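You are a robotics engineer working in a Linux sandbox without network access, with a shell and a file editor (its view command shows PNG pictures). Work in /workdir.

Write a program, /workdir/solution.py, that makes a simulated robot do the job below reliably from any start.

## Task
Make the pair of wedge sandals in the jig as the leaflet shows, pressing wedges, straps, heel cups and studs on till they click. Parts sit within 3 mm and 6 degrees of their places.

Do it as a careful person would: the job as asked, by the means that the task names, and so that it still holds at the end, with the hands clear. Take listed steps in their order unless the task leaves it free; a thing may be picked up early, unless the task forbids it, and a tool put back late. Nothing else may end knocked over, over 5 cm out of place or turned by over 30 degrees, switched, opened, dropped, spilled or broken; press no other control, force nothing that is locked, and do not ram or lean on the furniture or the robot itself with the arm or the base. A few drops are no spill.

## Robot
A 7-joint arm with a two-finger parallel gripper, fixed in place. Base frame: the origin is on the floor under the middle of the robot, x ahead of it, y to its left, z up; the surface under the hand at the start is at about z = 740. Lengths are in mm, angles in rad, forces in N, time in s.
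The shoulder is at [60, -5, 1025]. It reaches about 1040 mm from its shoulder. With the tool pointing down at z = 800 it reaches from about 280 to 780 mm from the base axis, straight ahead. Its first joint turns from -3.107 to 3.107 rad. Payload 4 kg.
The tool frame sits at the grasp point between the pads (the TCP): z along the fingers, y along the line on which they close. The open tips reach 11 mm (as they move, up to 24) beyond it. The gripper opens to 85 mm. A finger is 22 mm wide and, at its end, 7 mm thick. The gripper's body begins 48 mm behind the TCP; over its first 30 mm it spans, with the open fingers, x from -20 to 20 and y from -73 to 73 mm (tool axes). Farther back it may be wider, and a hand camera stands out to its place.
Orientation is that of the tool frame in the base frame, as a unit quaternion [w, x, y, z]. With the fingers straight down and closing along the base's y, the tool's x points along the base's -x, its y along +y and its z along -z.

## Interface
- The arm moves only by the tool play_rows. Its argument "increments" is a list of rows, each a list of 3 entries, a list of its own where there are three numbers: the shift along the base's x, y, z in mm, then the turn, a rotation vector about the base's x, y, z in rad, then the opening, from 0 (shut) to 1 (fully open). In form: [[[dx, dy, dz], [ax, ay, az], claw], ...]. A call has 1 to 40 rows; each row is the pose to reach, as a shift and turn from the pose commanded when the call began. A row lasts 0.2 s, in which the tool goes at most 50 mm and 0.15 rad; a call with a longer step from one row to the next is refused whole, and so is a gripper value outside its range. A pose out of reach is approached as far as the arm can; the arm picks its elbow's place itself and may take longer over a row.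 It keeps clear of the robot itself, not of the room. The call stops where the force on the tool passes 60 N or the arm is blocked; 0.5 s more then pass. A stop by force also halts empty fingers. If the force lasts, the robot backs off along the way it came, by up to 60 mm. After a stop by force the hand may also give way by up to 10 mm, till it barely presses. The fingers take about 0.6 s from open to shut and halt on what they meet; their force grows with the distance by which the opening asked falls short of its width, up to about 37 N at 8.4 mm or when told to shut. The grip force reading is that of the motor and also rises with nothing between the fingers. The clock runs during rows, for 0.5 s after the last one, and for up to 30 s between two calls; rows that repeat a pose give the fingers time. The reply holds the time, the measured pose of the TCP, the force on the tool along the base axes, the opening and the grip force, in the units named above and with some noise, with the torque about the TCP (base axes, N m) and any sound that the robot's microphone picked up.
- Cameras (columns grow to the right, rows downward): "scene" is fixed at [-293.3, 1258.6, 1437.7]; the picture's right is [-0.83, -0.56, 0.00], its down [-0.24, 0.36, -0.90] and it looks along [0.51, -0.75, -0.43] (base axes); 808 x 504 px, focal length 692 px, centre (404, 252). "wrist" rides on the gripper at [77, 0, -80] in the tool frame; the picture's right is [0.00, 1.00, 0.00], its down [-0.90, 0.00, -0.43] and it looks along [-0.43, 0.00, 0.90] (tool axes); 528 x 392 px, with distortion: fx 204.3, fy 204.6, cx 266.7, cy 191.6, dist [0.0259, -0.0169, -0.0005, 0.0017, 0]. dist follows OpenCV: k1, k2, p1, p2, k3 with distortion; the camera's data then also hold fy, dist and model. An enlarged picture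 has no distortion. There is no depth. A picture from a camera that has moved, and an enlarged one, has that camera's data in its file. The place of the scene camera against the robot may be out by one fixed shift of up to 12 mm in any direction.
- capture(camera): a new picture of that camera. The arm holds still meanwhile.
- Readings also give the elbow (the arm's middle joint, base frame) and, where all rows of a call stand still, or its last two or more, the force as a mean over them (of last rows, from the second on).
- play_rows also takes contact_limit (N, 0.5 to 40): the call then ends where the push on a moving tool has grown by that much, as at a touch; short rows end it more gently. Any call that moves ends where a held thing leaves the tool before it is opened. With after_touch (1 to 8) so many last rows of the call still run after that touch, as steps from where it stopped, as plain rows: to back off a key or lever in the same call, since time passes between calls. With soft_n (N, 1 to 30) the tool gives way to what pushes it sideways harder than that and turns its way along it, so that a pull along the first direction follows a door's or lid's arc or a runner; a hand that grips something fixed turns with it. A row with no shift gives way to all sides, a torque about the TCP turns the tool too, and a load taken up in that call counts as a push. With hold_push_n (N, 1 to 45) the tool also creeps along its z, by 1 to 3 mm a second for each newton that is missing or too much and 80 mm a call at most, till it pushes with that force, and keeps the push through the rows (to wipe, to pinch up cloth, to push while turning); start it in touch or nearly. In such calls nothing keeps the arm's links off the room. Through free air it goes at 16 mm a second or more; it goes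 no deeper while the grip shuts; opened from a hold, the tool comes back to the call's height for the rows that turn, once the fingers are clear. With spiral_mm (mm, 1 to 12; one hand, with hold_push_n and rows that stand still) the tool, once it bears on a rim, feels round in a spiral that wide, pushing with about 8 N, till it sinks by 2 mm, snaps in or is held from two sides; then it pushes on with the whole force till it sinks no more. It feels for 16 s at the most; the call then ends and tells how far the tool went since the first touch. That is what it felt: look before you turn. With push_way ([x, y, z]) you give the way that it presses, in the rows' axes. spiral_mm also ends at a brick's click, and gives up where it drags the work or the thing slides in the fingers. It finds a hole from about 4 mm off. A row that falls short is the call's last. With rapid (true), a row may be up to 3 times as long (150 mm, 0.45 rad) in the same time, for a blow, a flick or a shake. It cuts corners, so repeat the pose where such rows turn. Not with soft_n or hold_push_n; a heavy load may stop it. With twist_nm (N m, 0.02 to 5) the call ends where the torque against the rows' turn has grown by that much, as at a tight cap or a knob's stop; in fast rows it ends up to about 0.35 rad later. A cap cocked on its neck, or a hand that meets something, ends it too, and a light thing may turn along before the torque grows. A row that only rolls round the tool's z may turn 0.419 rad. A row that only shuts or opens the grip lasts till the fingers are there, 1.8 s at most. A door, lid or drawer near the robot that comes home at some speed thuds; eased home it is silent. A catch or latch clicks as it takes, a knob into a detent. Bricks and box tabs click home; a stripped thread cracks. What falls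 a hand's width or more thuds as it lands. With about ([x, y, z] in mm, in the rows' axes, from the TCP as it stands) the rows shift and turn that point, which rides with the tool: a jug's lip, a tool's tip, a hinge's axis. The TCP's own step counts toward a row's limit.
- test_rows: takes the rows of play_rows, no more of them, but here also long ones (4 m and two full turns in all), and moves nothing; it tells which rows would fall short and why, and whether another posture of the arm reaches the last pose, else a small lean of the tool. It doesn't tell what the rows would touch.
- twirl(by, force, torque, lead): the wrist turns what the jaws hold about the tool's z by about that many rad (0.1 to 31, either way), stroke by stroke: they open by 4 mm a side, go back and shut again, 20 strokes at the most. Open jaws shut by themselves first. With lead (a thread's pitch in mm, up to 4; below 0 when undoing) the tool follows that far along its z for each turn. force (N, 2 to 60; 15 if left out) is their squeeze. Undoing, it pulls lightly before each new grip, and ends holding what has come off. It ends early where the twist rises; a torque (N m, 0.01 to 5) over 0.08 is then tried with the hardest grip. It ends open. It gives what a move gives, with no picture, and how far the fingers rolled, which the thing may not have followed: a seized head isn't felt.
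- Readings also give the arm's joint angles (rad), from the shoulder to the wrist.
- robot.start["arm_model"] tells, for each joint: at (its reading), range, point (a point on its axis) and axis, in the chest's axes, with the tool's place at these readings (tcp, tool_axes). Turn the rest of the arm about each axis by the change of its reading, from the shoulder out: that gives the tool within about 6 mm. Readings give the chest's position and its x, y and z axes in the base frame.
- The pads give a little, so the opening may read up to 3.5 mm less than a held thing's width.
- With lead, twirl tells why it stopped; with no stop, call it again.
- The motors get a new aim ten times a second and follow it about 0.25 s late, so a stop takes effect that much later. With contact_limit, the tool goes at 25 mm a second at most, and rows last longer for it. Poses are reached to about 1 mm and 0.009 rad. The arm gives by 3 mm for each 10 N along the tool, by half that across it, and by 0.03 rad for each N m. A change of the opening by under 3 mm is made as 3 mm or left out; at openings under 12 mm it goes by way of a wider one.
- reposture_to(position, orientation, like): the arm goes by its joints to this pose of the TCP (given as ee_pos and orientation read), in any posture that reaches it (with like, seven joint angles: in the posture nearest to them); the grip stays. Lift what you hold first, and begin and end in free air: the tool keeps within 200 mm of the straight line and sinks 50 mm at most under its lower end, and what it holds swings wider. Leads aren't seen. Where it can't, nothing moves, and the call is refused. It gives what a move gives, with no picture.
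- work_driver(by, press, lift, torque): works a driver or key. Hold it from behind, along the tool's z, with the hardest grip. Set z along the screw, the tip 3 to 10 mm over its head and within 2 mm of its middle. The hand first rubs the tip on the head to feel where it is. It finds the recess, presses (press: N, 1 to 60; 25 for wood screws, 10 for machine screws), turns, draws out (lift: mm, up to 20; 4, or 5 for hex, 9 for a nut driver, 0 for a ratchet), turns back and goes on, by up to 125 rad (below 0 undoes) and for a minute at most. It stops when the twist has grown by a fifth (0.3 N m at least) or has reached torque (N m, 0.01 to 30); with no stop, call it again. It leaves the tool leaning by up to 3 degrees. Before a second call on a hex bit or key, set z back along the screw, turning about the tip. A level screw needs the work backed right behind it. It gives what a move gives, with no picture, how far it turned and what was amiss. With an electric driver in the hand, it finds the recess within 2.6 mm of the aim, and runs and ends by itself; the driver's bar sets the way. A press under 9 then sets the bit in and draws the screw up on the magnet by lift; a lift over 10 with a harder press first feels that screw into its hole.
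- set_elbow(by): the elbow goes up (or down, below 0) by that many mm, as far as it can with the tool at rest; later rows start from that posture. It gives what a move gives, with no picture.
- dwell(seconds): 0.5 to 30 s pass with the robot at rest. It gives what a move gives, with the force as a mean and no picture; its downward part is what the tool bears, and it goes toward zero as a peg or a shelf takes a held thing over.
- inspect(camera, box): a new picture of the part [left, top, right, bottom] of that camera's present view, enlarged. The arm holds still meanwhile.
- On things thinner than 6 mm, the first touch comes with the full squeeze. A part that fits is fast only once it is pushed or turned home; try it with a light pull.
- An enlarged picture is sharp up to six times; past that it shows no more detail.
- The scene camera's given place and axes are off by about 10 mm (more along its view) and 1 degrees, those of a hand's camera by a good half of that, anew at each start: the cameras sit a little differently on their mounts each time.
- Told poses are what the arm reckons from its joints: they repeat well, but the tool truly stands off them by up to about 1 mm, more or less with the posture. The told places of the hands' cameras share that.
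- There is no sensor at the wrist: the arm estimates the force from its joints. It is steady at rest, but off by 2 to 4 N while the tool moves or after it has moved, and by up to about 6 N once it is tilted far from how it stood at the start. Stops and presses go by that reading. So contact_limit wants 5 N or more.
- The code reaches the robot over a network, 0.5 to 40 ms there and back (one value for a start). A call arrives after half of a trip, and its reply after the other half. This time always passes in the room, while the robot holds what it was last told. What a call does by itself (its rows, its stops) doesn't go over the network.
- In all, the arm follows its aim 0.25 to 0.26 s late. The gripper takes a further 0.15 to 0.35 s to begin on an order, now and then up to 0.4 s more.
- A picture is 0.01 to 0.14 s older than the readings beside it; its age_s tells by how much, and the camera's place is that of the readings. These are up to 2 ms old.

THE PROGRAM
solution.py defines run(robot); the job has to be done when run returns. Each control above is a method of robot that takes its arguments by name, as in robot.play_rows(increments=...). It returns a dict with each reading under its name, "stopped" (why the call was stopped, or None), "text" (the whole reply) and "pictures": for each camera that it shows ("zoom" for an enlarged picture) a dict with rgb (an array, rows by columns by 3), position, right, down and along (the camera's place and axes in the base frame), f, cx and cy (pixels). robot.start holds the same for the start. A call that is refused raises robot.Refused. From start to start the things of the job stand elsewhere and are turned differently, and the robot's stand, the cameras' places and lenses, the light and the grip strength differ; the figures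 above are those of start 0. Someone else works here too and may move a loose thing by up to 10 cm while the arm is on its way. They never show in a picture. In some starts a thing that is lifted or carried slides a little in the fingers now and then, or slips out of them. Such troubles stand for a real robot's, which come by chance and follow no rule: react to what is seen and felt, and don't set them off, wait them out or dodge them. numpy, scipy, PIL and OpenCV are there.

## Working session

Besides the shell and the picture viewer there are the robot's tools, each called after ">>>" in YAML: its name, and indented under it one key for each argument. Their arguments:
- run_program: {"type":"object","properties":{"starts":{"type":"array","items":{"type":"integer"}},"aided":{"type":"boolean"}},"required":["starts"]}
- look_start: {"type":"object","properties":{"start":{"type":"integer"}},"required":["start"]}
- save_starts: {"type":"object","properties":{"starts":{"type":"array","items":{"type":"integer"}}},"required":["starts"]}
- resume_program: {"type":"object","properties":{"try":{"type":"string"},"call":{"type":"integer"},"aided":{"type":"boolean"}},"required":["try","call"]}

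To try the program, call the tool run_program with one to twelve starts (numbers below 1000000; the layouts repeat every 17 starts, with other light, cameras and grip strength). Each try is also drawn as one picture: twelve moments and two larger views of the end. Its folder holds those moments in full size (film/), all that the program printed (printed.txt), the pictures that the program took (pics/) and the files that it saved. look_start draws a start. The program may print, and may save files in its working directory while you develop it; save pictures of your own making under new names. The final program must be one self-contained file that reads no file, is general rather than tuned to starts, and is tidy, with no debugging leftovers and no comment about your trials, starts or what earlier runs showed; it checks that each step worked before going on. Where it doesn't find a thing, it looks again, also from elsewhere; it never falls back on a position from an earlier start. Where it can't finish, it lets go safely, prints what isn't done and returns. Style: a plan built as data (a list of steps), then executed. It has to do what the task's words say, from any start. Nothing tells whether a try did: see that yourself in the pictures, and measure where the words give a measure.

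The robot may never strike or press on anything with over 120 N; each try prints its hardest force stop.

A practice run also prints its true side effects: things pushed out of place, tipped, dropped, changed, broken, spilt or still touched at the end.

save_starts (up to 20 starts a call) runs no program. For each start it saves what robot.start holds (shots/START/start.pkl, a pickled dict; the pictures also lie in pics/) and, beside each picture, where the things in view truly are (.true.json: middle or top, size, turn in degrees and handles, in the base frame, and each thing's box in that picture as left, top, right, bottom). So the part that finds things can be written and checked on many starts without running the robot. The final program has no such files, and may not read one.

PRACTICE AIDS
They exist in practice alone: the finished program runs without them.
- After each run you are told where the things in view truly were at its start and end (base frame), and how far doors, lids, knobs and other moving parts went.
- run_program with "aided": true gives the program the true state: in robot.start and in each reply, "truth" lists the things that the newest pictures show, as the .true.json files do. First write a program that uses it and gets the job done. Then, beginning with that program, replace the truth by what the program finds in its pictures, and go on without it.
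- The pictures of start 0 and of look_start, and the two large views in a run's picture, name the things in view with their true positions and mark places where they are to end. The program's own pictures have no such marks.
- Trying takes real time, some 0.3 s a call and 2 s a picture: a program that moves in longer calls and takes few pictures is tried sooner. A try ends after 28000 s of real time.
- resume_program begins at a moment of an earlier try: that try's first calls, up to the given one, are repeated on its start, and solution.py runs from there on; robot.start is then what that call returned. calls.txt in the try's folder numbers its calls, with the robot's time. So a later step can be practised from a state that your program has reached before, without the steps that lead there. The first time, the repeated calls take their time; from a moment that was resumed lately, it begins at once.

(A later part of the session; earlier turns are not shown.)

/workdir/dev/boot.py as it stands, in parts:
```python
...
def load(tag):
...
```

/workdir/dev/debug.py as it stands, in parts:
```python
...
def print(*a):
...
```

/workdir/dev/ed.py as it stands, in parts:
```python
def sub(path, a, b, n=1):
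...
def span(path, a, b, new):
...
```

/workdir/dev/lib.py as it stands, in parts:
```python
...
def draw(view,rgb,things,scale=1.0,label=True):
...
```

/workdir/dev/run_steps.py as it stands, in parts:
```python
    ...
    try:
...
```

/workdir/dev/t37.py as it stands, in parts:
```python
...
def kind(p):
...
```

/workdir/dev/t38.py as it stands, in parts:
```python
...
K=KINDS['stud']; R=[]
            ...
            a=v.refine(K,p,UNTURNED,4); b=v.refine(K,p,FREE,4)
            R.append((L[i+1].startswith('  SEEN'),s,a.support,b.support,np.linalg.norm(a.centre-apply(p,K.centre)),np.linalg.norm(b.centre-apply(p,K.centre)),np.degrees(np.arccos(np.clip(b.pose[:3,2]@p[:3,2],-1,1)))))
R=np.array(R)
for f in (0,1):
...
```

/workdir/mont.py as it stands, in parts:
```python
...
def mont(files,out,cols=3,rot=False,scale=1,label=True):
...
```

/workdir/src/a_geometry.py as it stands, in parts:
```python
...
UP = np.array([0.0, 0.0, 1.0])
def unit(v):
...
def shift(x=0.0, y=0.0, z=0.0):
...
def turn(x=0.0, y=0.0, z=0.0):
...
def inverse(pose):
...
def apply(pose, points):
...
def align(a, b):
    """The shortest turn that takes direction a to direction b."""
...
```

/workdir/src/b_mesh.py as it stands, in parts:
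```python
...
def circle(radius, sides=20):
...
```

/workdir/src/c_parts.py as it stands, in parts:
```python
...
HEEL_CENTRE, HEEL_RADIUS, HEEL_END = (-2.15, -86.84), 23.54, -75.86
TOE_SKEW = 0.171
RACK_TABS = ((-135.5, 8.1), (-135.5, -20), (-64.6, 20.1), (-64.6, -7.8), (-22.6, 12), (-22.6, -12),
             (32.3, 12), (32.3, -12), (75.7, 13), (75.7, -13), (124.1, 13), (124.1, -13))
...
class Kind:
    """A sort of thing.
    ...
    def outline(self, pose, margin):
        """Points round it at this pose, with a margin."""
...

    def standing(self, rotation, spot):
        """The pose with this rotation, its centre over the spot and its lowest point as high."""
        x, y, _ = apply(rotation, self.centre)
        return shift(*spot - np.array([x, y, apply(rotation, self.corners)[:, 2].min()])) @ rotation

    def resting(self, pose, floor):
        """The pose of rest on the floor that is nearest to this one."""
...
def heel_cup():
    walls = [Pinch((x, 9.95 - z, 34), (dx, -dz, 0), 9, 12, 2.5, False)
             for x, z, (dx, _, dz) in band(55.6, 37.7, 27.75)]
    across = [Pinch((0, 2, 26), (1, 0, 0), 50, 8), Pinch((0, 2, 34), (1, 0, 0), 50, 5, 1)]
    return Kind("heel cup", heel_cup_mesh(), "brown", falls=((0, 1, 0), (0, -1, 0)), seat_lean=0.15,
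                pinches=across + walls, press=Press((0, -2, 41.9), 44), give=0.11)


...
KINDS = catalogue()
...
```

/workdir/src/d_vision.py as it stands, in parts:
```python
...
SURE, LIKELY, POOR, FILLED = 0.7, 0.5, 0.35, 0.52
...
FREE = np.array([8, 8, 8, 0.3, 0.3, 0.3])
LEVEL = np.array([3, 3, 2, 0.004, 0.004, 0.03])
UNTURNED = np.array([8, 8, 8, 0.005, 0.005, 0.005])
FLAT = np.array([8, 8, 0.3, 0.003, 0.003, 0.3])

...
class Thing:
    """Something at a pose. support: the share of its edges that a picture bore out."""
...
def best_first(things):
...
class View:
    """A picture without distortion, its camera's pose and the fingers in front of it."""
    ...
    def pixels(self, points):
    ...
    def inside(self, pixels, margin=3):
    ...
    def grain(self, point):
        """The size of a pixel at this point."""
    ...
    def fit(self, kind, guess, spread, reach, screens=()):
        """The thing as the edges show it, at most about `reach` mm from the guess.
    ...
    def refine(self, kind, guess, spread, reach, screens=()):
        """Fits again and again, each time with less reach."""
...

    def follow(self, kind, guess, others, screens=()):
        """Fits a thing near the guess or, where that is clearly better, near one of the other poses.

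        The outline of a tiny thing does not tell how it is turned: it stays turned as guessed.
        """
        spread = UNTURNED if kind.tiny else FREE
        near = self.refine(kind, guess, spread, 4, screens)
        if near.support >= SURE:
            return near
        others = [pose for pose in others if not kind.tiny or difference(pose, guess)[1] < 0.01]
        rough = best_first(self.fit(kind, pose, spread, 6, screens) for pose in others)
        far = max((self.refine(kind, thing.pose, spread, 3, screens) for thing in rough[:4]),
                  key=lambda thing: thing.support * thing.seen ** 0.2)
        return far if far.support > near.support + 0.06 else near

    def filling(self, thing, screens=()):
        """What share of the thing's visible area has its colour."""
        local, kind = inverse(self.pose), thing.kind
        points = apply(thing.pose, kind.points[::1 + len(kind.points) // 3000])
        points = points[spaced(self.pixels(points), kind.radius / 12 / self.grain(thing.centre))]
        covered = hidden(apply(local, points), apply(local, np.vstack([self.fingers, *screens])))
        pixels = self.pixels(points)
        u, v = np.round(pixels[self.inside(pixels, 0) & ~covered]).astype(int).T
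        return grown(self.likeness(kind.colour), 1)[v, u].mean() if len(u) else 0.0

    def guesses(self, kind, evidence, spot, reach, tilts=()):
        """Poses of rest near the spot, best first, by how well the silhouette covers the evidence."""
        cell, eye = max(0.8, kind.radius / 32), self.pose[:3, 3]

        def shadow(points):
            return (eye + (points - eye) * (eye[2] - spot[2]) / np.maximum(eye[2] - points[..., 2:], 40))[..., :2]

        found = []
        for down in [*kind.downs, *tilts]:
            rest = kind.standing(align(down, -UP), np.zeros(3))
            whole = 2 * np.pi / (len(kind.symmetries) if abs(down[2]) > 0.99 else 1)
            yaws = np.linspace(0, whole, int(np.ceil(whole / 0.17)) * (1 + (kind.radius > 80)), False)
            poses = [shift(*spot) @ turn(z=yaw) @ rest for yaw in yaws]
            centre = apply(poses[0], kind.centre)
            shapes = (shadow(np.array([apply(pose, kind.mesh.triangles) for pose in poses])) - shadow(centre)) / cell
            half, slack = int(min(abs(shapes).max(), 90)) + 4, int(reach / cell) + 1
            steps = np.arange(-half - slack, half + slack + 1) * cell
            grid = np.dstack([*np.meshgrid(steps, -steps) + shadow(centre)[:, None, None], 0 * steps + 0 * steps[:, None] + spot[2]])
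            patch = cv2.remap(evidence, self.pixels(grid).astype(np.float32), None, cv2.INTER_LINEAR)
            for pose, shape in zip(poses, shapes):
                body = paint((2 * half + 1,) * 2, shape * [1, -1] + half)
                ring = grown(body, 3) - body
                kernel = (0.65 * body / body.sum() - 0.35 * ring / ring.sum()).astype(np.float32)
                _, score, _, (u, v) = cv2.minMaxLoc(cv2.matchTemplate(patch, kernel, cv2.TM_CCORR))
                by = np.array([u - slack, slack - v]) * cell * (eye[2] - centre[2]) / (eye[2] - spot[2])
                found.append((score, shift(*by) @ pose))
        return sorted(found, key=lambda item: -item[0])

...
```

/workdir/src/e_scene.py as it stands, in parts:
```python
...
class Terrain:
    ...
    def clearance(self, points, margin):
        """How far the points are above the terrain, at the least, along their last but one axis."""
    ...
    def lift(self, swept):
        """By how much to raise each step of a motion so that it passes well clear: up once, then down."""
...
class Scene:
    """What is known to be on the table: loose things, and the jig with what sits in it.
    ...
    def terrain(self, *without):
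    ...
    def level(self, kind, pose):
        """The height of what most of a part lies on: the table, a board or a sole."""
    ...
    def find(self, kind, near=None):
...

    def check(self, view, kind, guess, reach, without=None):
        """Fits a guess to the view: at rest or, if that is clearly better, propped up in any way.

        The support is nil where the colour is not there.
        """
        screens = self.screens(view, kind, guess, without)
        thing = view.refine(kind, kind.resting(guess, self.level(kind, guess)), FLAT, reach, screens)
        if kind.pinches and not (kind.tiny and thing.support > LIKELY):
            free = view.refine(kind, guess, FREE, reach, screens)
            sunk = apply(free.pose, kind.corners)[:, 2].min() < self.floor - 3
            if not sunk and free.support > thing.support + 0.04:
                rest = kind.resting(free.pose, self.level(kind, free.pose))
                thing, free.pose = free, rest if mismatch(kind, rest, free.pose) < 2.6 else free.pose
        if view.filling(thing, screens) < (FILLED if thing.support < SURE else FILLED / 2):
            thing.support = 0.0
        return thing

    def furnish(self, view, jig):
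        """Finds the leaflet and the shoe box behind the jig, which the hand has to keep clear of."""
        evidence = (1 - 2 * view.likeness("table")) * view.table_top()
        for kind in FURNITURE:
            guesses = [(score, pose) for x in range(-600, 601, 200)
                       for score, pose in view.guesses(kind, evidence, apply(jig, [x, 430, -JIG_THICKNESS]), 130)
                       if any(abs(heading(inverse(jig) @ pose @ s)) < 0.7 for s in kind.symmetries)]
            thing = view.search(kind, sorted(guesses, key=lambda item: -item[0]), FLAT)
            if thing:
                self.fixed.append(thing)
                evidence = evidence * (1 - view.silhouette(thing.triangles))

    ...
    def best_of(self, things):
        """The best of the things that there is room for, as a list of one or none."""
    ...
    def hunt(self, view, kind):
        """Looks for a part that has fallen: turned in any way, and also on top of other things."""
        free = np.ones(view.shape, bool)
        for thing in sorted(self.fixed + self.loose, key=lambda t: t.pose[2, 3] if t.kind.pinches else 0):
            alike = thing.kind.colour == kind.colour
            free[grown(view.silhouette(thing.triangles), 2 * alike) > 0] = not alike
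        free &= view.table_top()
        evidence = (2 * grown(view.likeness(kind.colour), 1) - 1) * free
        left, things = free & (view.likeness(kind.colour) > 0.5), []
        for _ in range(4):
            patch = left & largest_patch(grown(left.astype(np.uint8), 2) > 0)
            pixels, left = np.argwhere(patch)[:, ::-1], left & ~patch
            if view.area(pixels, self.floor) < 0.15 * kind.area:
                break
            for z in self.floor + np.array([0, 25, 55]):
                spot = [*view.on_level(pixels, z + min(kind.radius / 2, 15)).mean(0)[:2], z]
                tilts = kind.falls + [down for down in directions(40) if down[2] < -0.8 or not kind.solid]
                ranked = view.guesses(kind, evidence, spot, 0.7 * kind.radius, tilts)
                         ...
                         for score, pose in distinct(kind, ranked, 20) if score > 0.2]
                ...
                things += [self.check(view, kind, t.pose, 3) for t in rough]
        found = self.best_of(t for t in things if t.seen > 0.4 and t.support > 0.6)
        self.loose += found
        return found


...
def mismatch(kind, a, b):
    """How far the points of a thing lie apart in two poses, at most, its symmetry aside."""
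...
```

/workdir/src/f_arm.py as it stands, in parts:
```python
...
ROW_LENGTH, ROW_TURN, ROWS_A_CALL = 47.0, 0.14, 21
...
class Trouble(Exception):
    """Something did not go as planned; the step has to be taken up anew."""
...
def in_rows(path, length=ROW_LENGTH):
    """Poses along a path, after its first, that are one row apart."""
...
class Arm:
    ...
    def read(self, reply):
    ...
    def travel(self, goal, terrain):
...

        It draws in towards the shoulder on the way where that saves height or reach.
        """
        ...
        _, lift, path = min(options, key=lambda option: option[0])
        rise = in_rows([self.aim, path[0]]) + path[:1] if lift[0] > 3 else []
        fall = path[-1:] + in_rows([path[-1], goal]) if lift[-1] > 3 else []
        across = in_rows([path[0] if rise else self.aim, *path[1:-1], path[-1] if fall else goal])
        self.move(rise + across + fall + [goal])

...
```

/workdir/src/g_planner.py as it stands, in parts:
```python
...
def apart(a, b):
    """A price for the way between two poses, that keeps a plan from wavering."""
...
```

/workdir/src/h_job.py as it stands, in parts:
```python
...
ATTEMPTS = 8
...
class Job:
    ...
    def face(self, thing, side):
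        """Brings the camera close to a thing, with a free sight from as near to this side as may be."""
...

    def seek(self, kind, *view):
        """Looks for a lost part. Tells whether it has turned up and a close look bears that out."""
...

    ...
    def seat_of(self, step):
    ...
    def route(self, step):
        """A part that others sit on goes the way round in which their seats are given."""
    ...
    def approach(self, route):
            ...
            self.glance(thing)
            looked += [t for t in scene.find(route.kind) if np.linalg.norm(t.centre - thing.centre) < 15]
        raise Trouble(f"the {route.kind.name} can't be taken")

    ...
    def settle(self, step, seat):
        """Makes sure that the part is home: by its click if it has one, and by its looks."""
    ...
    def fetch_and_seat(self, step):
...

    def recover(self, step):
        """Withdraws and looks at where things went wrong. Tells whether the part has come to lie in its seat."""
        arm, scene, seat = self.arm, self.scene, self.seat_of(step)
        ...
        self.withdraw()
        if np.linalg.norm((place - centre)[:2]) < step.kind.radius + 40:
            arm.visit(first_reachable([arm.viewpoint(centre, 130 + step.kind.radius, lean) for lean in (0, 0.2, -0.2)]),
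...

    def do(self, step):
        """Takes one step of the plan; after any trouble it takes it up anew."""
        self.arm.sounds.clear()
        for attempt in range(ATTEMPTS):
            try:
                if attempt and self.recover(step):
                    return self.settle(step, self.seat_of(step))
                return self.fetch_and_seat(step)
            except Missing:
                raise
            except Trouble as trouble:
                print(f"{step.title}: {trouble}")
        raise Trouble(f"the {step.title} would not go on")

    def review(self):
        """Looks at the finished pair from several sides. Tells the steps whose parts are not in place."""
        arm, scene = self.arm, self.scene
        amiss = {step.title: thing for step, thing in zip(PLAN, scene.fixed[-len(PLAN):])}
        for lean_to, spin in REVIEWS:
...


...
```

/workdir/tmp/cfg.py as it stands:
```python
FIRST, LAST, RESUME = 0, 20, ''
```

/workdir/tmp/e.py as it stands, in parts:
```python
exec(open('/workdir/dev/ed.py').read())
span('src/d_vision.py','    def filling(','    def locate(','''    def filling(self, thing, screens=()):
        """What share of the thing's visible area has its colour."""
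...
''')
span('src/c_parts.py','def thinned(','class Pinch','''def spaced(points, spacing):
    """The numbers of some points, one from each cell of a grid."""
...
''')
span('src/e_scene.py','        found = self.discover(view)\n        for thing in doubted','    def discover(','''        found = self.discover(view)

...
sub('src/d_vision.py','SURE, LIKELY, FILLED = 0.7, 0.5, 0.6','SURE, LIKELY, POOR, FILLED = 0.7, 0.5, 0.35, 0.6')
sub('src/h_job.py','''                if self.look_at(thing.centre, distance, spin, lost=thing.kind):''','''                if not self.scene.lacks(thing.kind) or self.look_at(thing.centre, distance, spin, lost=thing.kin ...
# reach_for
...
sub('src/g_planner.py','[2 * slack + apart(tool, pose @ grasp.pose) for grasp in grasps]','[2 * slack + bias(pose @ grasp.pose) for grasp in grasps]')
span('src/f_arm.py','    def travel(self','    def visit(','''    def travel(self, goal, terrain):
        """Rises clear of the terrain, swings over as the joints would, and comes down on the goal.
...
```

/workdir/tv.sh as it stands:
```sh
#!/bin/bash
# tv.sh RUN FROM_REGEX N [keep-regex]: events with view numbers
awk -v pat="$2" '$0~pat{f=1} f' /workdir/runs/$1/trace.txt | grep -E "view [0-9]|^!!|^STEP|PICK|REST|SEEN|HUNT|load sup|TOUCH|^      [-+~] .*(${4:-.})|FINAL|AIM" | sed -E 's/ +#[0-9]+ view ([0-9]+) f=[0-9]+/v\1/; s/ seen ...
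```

```bash
cd /workdir && python3 - <<'E'
s=open('dev/t38.py').read()
s=s.replace("R=[]","R=[]; ims=[]").replace("R=np.array(R)","R=np.array(R); mont(ims,'tmp/a.png',6)").replace("            R.append(","""            if max(np.linalg.norm(t.centre-apply(p,K.centre)) for t in (a,b))>1.0:
                print(run,m[1],s,a.support,b.support,apply(inverse(v.pose),a.centre)-apply(inverse(v.pose)@p,K.centre),apply(inverse(v.pose),b.centre)-apply(inverse(v.pose)@p,K.centre))
                u=v.pixels(apply(p,K.centre)).astype(int); cut=lambda im: cv2.resize(im[max(u[1]-100,0):u[1]+100,max(u[0]-100,0):u[0]+100],(260,260))
                ims+=[cut(draw(v,e['pic']['rgb'],[t],label=False)) for t in (Thing(K,p),a,b)]
            R.append(""")
open('dev/t38.py','w').write(s)
E
python3 dev/t38.py | head -12
```

```text
runs/034_start8 158 0.7139254362416081 0.773612736371013 0.7014512199944354 [-0.22 -1.95 -6.41] [-0.13 -1.14 -4.33]
runs/035_start13 211 0.8635854823927472 0.8293914924265664 0.8582600805988321 [ 0.   -0.17 -0.8 ] [ 0.02 -0.25 -1.03]
runs/036_start11 170 0.7088396309981676 0.8606835265107428 0.86857597489508 [-0.08 -0.97 -5.53] [-0.08 -0.98 -5.58]
runs/036_start22 168 0.690626021773243 0.7040648040772106 0.5848814240101998 [ 0.02 -2.59 -7.62] [ 0.   -1.44 -4.81]
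runs/037_start19 160 0.7149306179996125 0.6334866470608513 0.6689959186594153 [-0.01 -0.09 -0.36] [-0.   -0.34 -1.18]
runs/037_start23 175 0.6519922872369778 0.5162578951322249 0.6405924333778754 [ 0.15 -0.33 -1.95] [0.08 0.34 0.63]
runs/037_start23 176 0.7213743659114893 0.5490194098613397 0.6923510780978168 [ 0.07 -0.15 -0.92] [0.02 0.42 1.11]
67
[[0.62 0.52 0.58 0.05 0.05 0.08]
 [0.66 0.62 0.63 0.23 0.13 0.13]
 [0.73 0.74 0.74 0.36 0.35 0.37]
 [0.83 0.85 0.85 1.67 1.22 3.12]
```

View /workdir/tmp/a.png

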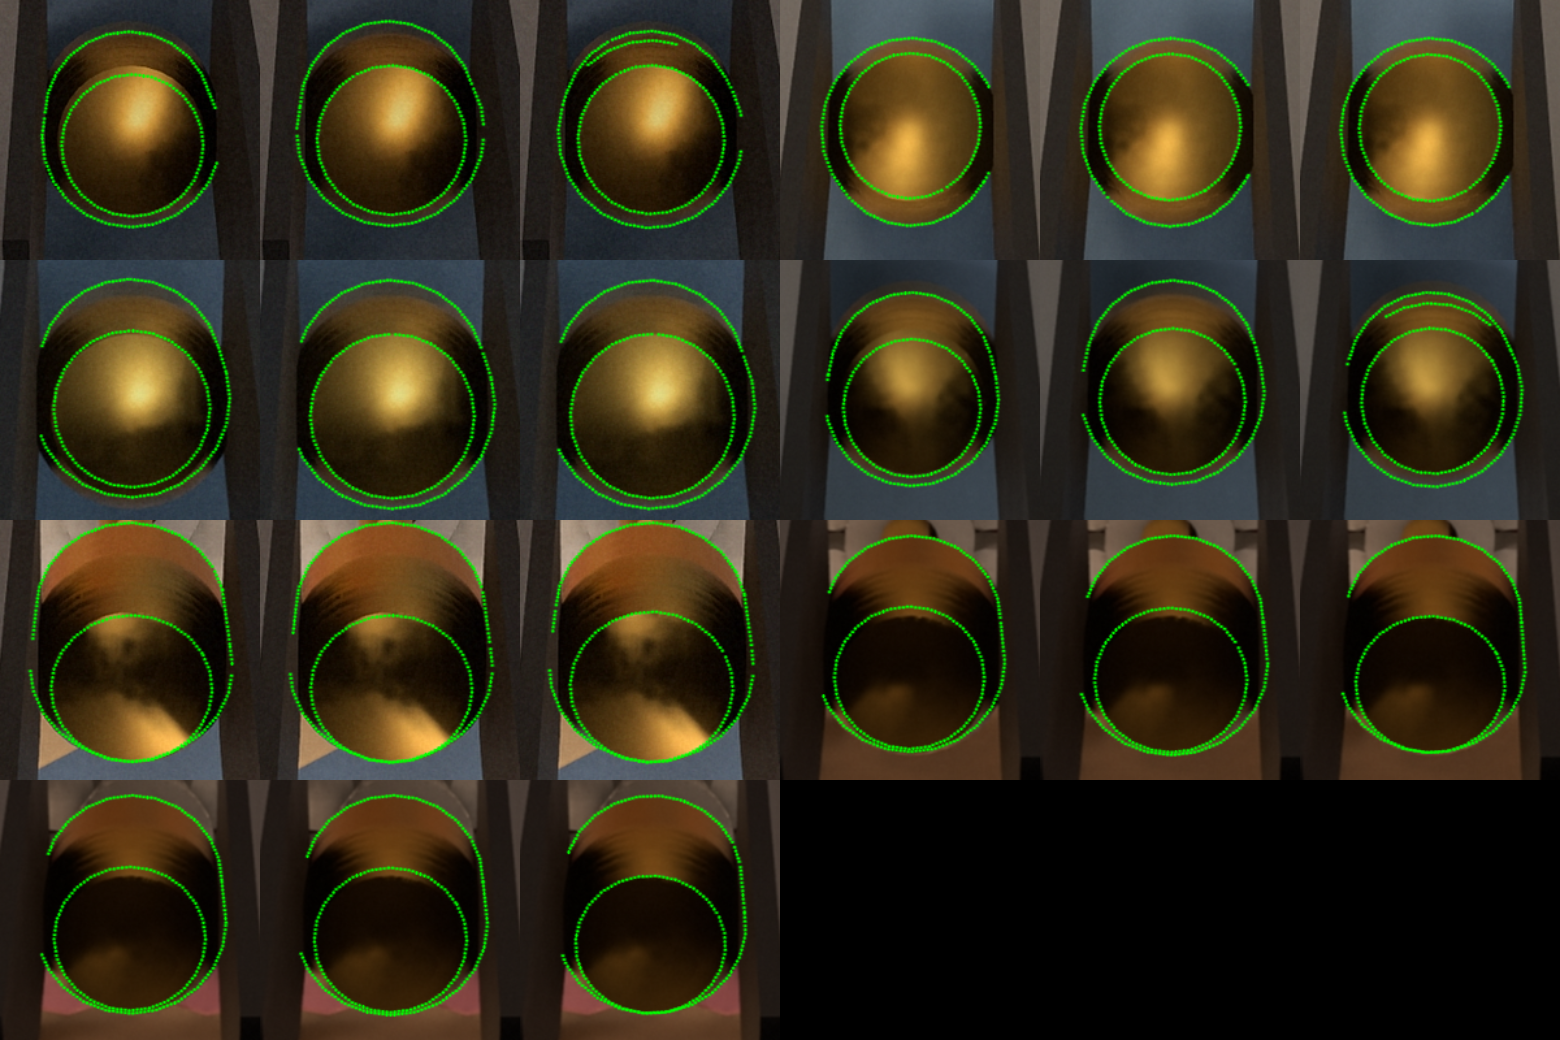

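```bash
cd /workdir && python3 - <<'E'
exec(open('dev/ed.py').read())
P='src/c_parts.py'; S='src/e_scene.py'; V='src/d_vision.py'; J='src/h_job.py'; A='src/f_arm.py'
span(V,"    def follow(self, kind, guess, others, screens=()):","    def filling(",'''    def follow(self, kind, guess, others, screens=()):
        """Fits a thing near the guess or, where that is clearly better, near one of the other poses."""
        near = self.refine(kind, guess, FREE, 4, screens)
        if near.support >= SURE:
            return near
        rough = best_first(self.fit(kind, pose, FREE, 6, screens) for pose in others)
        far = max((self.refine(kind, thing.pose, FREE, 3, screens) for thing in rough[:4]),
                  key=lambda thing: thing.support * thing.seen ** 0.2)
        return far if far.support > near.support + 0.06 else near

    def stitching(self, pose):
        """How clearly the light stitches of a heel cup at this pose show on its back."""
        rows = self.pixels(apply(pose, STITCHES + np.linspace(-3, 3, 13)[:, None, None] * UP))
        light = cv2.remap(self.contrast, rows.astype(np.float32), None, cv2.INTER_LINEAR)[..., 0].mean(1)
        return (light[3:-3] / np.maximum(light[:-6], light[6:]).clip(0.01)).max()

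''')
sub(V,"UNTURNED = np.array([8, 8, 8, 0.005, 0.005, 0.005])\n","")
sub(P,"TOE_SKEW = 0.171\n","""STITCHES = level(circle(27.8, 120)[75:106], 37.3)  # on the heel cup's back, under its top rim only
CUP_OVERTURNED = shift(z=41.9) @ turn(y=np.pi)
TOE_SKEW = 0.171
""")
sub(P,"falls=((0, 1, 0), (0, -1, 0)), seat_lean","falls=((0, 1, 0), (0, -1, 0), UP), seat_lean")
span(S,"    def check(self, view, kind, guess, reach, without=None):","    def furnish(",'''    def grounded(self, view, kind, pose):
        """The pose of rest that the camera sees in the same direction as this one."""
        centre, rest = apply(pose, kind.centre), kind.resting(pose, self.level(kind, pose))
        sight, rise = centre - view.pose[:3, 3], apply(rest, kind.centre)[2] - centre[2]
        return shift(*sight[:2] * rise / min(sight[2], -50)) @ rest

    def check(self, view, kind, guess, reach, without=None):
        """Fits a guess to the view: at rest or, if that is clearly better, propped up in any way.

        A tiny thing that may have fallen looks much the same however it lies, so all ways are tried.
        The support is nil where the colour is not there.
        """
        screens, guesses = self.screens(view, kind, guess, without), [guess]
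        if kind.tiny and kind in self.upset:
            guesses += [shift(*apply(guess, kind.centre)) @ rest @ shift(*-kind.centre)
                        for down in [*kind.downs, *kind.falls] for rest in kind.facings(down, 0.5)]
        thing = best_first(view.refine(kind, self.grounded(view, kind, pose), FLAT, reach, screens)
                           for pose in guesses)[0]
        if kind.pinches and not (kind.tiny and thing.support > LIKELY):
            free = view.refine(kind, guess, FREE, reach, screens)
            sunk = apply(free.pose, kind.corners)[:, 2].min() < self.floor - 3
            if not sunk and free.support > thing.support + 0.04:
                rest = kind.resting(free.pose, self.level(kind, free.pose))
                thing, free.pose = free, rest if mismatch(kind, rest, free.pose) < 2.6 else free.pose
        if view.filling(thing, screens) < (FILLED if thing.support < SURE else FILLED / 2):
            thing.support = 0.0
        return thing

''')
sub(P,"    def standing(self, rotation, spot):",'''    def facings(self, down, step):
        """The rotations that look different and have this direction pointing down, about a step apart."""
        whole = 2 * np.pi / (len(self.symmetries) if abs(down[2]) > 0.99 else 1)
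        return [turn(z=yaw) @ align(down, -UP) for yaw in np.linspace(0, whole, int(np.ceil(whole / step)), False)]

    def standing(self, rotation, spot):''')
sub(V,"""            rest = kind.standing(align(down, -UP), np.zeros(3))
            whole = 2 * np.pi / (len(kind.symmetries) if abs(down[2]) > 0.99 else 1)
            yaws = np.linspace(0, whole, int(np.ceil(whole / 0.17)) * (1 + (kind.radius > 80)), False)
            poses = [shift(*spot) @ turn(z=yaw) @ rest for yaw in yaws]
""","""            poses = [kind.standing(rest, spot) for rest in kind.facings(down, 0.17 / (1 + (kind.radius > 80)))]
""")
sub(S,"""        found = self.best_of(t for t in things if t.seen > 0.4 and t.support > 0.6)
""","""        terrain = self.terrain()
        found = self.best_of(t for t in things if t.seen > 0.4 and t.support > 0.6
                             and terrain.clearance(apply(t.pose, kind.corners), 4) < 15)
""")
# gentle carrying
sub(A,"""        rise = in_rows([self.aim, path[0]]) + path[:1] if lift[0] > 3 else []
        fall = path[-1:] + in_rows([path[-1], goal]) if lift[-1] > 3 else []
        across = in_rows([path[0] if rise else self.aim, *path[1:-1], path[-1] if fall else goal])
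""","""        pace = np.clip(self.load.kind.radius, 14, 26) if self.load else ROW_LENGTH
        rise = in_rows([self.aim, path[0]], pace) + path[:1] if lift[0] > 3 else []
        fall = path[-1:] + in_rows([path[-1], goal], pace) if lift[-1] > 3 else []
        across = in_rows([path[0] if rise else self.aim, *path[1:-1], path[-1] if fall else goal], pace)
""")
sub(A,"It draws in towards the shoulder on the way where that saves height or reach.","It draws in towards the shoulder on the way where that saves height or reach,\n        and goes more gently with a part in the hand.")
sub(J,"""            looked += [t for t in scene.find(route.kind) if np.linalg.norm(t.centre - thing.centre) < 15]
""","""            near = [t for t in scene.find(route.kind) if np.linalg.norm(t.centre - thing.centre) < 15]
            looked += near + [t for t in near if self.tell_top(t)]
""")
sub(J,"    def seek(self, kind, *view):",'''    def tell_top(self, thing):
        """Finds out by its stitches which way up a heel cup stands. Tells whether it is one that stands."""
        if thing.kind is not KINDS["heel cup"] or abs(thing.pose[2, 2]) < 0.9 or not thing.credible:
            return False
        self.face(thing, unit(0.7 * UP - thing.pose[:3, 1]))
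        view = self.arm.view(thing.kind.outline(thing.pose, 8))
        seen = self.scene.check(view, thing.kind, thing.pose, 3, thing)
        if view.stitching(seen.pose @ CUP_OVERTURNED) > view.stitching(seen.pose) + 0.05:
            thing.pose = thing.pose @ CUP_OVERTURNED
        return True

    def seek(self, kind, *view):''')
span(J,"    def do(self, step):","    def review(self):",'''    def do(self, step):
        """Takes one step of the plan; after any trouble it takes it up anew.

        A part that is found lying in its seat gets one more press; if that fails, it is taken out again.
        """
        self.arm.sounds.clear()
        pressed = False
        for attempt in range(ATTEMPTS):
            try:
                pressed = attempt > 0 and self.recover(step, not pressed)
                return self.settle(step, self.seat_of(step)) if pressed else self.fetch_and_seat(step)
            except Missing:
                raise
            except Trouble as trouble:
                print(f"{step.title}: {trouble}")
        raise Trouble(f"the {step.title} would not go on")

''')
sub(J,'''    def recover(self, step):
        """Withdraws and looks at where things went wrong. Tells whether the part has come to lie in its seat."""''','''    def recover(self, step, hopeful):
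        """Withdraws and looks at where things went wrong.

        If hopeful, it first sees whether the part has come to lie in its seat, and tells so.
        """''')
sub(J,"        if np.linalg.norm((place - centre)[:2]) < step.kind.radius + 40:","        if hopeful and np.linalg.norm((place - centre)[:2]) < step.kind.radius + 40:")
E
cat > dev/t39.py <<'E'
exec(open('/workdir/dev/lib.py').read())
K=KINDS['heel cup']
for run in ('037_start18','037_start24','037_start17','034_start8','037_start10','036_start22'):
    L=pickle.load(open(f'runs/{run}/log.pkl','rb')); out=[]
    for i,e in enumerate(L):
        for n,p,s in e['fits']:
            if n==K.name and s>0.7 and abs(p[2,2])>.9:
                v=View(e['pic'],e['tool']@e['mount'],e['fingers'].astype(float),e['blue'])
                if not v.inside(v.pixels(apply(p,K.corners))).all(): continue
                c=-unit(apply(inverse(p),v.pose[:3,3])-[0,-28,21])[1]
                if c>0.25 and v.grain(p[:3,3])<0.7: out.append(f'{i}: c{c:.2f} g{v.grain(p[:3,3]):.2f} {v.stitching(p):.2f}/{v.stitching(p@CUP_OVERTURNED):.2f}')
    print(run,' | '.join(out))
E
python3 dev/t39.py
```

```text
037_start18 115: c0.29 g0.45 1.20/0.98 | 117: c0.42 g0.20 1.31/0.99
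037_start24 
037_start17 
034_start8 
037_start10 115: c0.32 g0.45 1.20/0.99 | 117: c0.44 g0.22 1.28/0.98 | 118: c0.44 g0.24 1.29/0.99 | 119: c0.31 g0.21 1.56/1.00 | 120: c0.31 g0.21 1.47/1.00
036_start22 
```

```bash
cd /workdir && wc -l src/*.py && cat steps.sh build.sh
```

```text
   100 src/a_geometry.py
   116 src/b_mesh.py
   339 src/c_parts.py
   290 src/d_vision.py
   302 src/e_scene.py
   232 src/f_arm.py
   186 src/g_planner.py
   484 src/h_job.py
  2049 total
#!/bin/bash
# steps.sh FIRST LAST [RUN_DIR]: debug build that does PLAN[FIRST:LAST], resumed from RUN_DIR's state
cd /workdir; echo "FIRST, LAST, RESUME = $1, $2, '$3'" > tmp/cfg.py; ./build.sh dev/debug.py $X tmp/cfg.py dev/run_steps.py
[ -n "$3" ] && python3 -c "import pickle;print('call',pickle.load(open('runs/$3/state_$1.pkl','rb'))['n'])"
true
#!/bin/bash
# build.sh [extra files]: concatenates src/*.py and the extras into solution.py
cd /workdir; for f in src/*.py "$@"; do cat $f; echo; done | python3 -c "
import sys,re
print(re.sub(r'\n{4,}','\n\n\n',sys.stdin.read()).rstrip())" > solution.py; python3 -m py_compile solution.py && wc -l solution.py; rm -rf __pycache__
```

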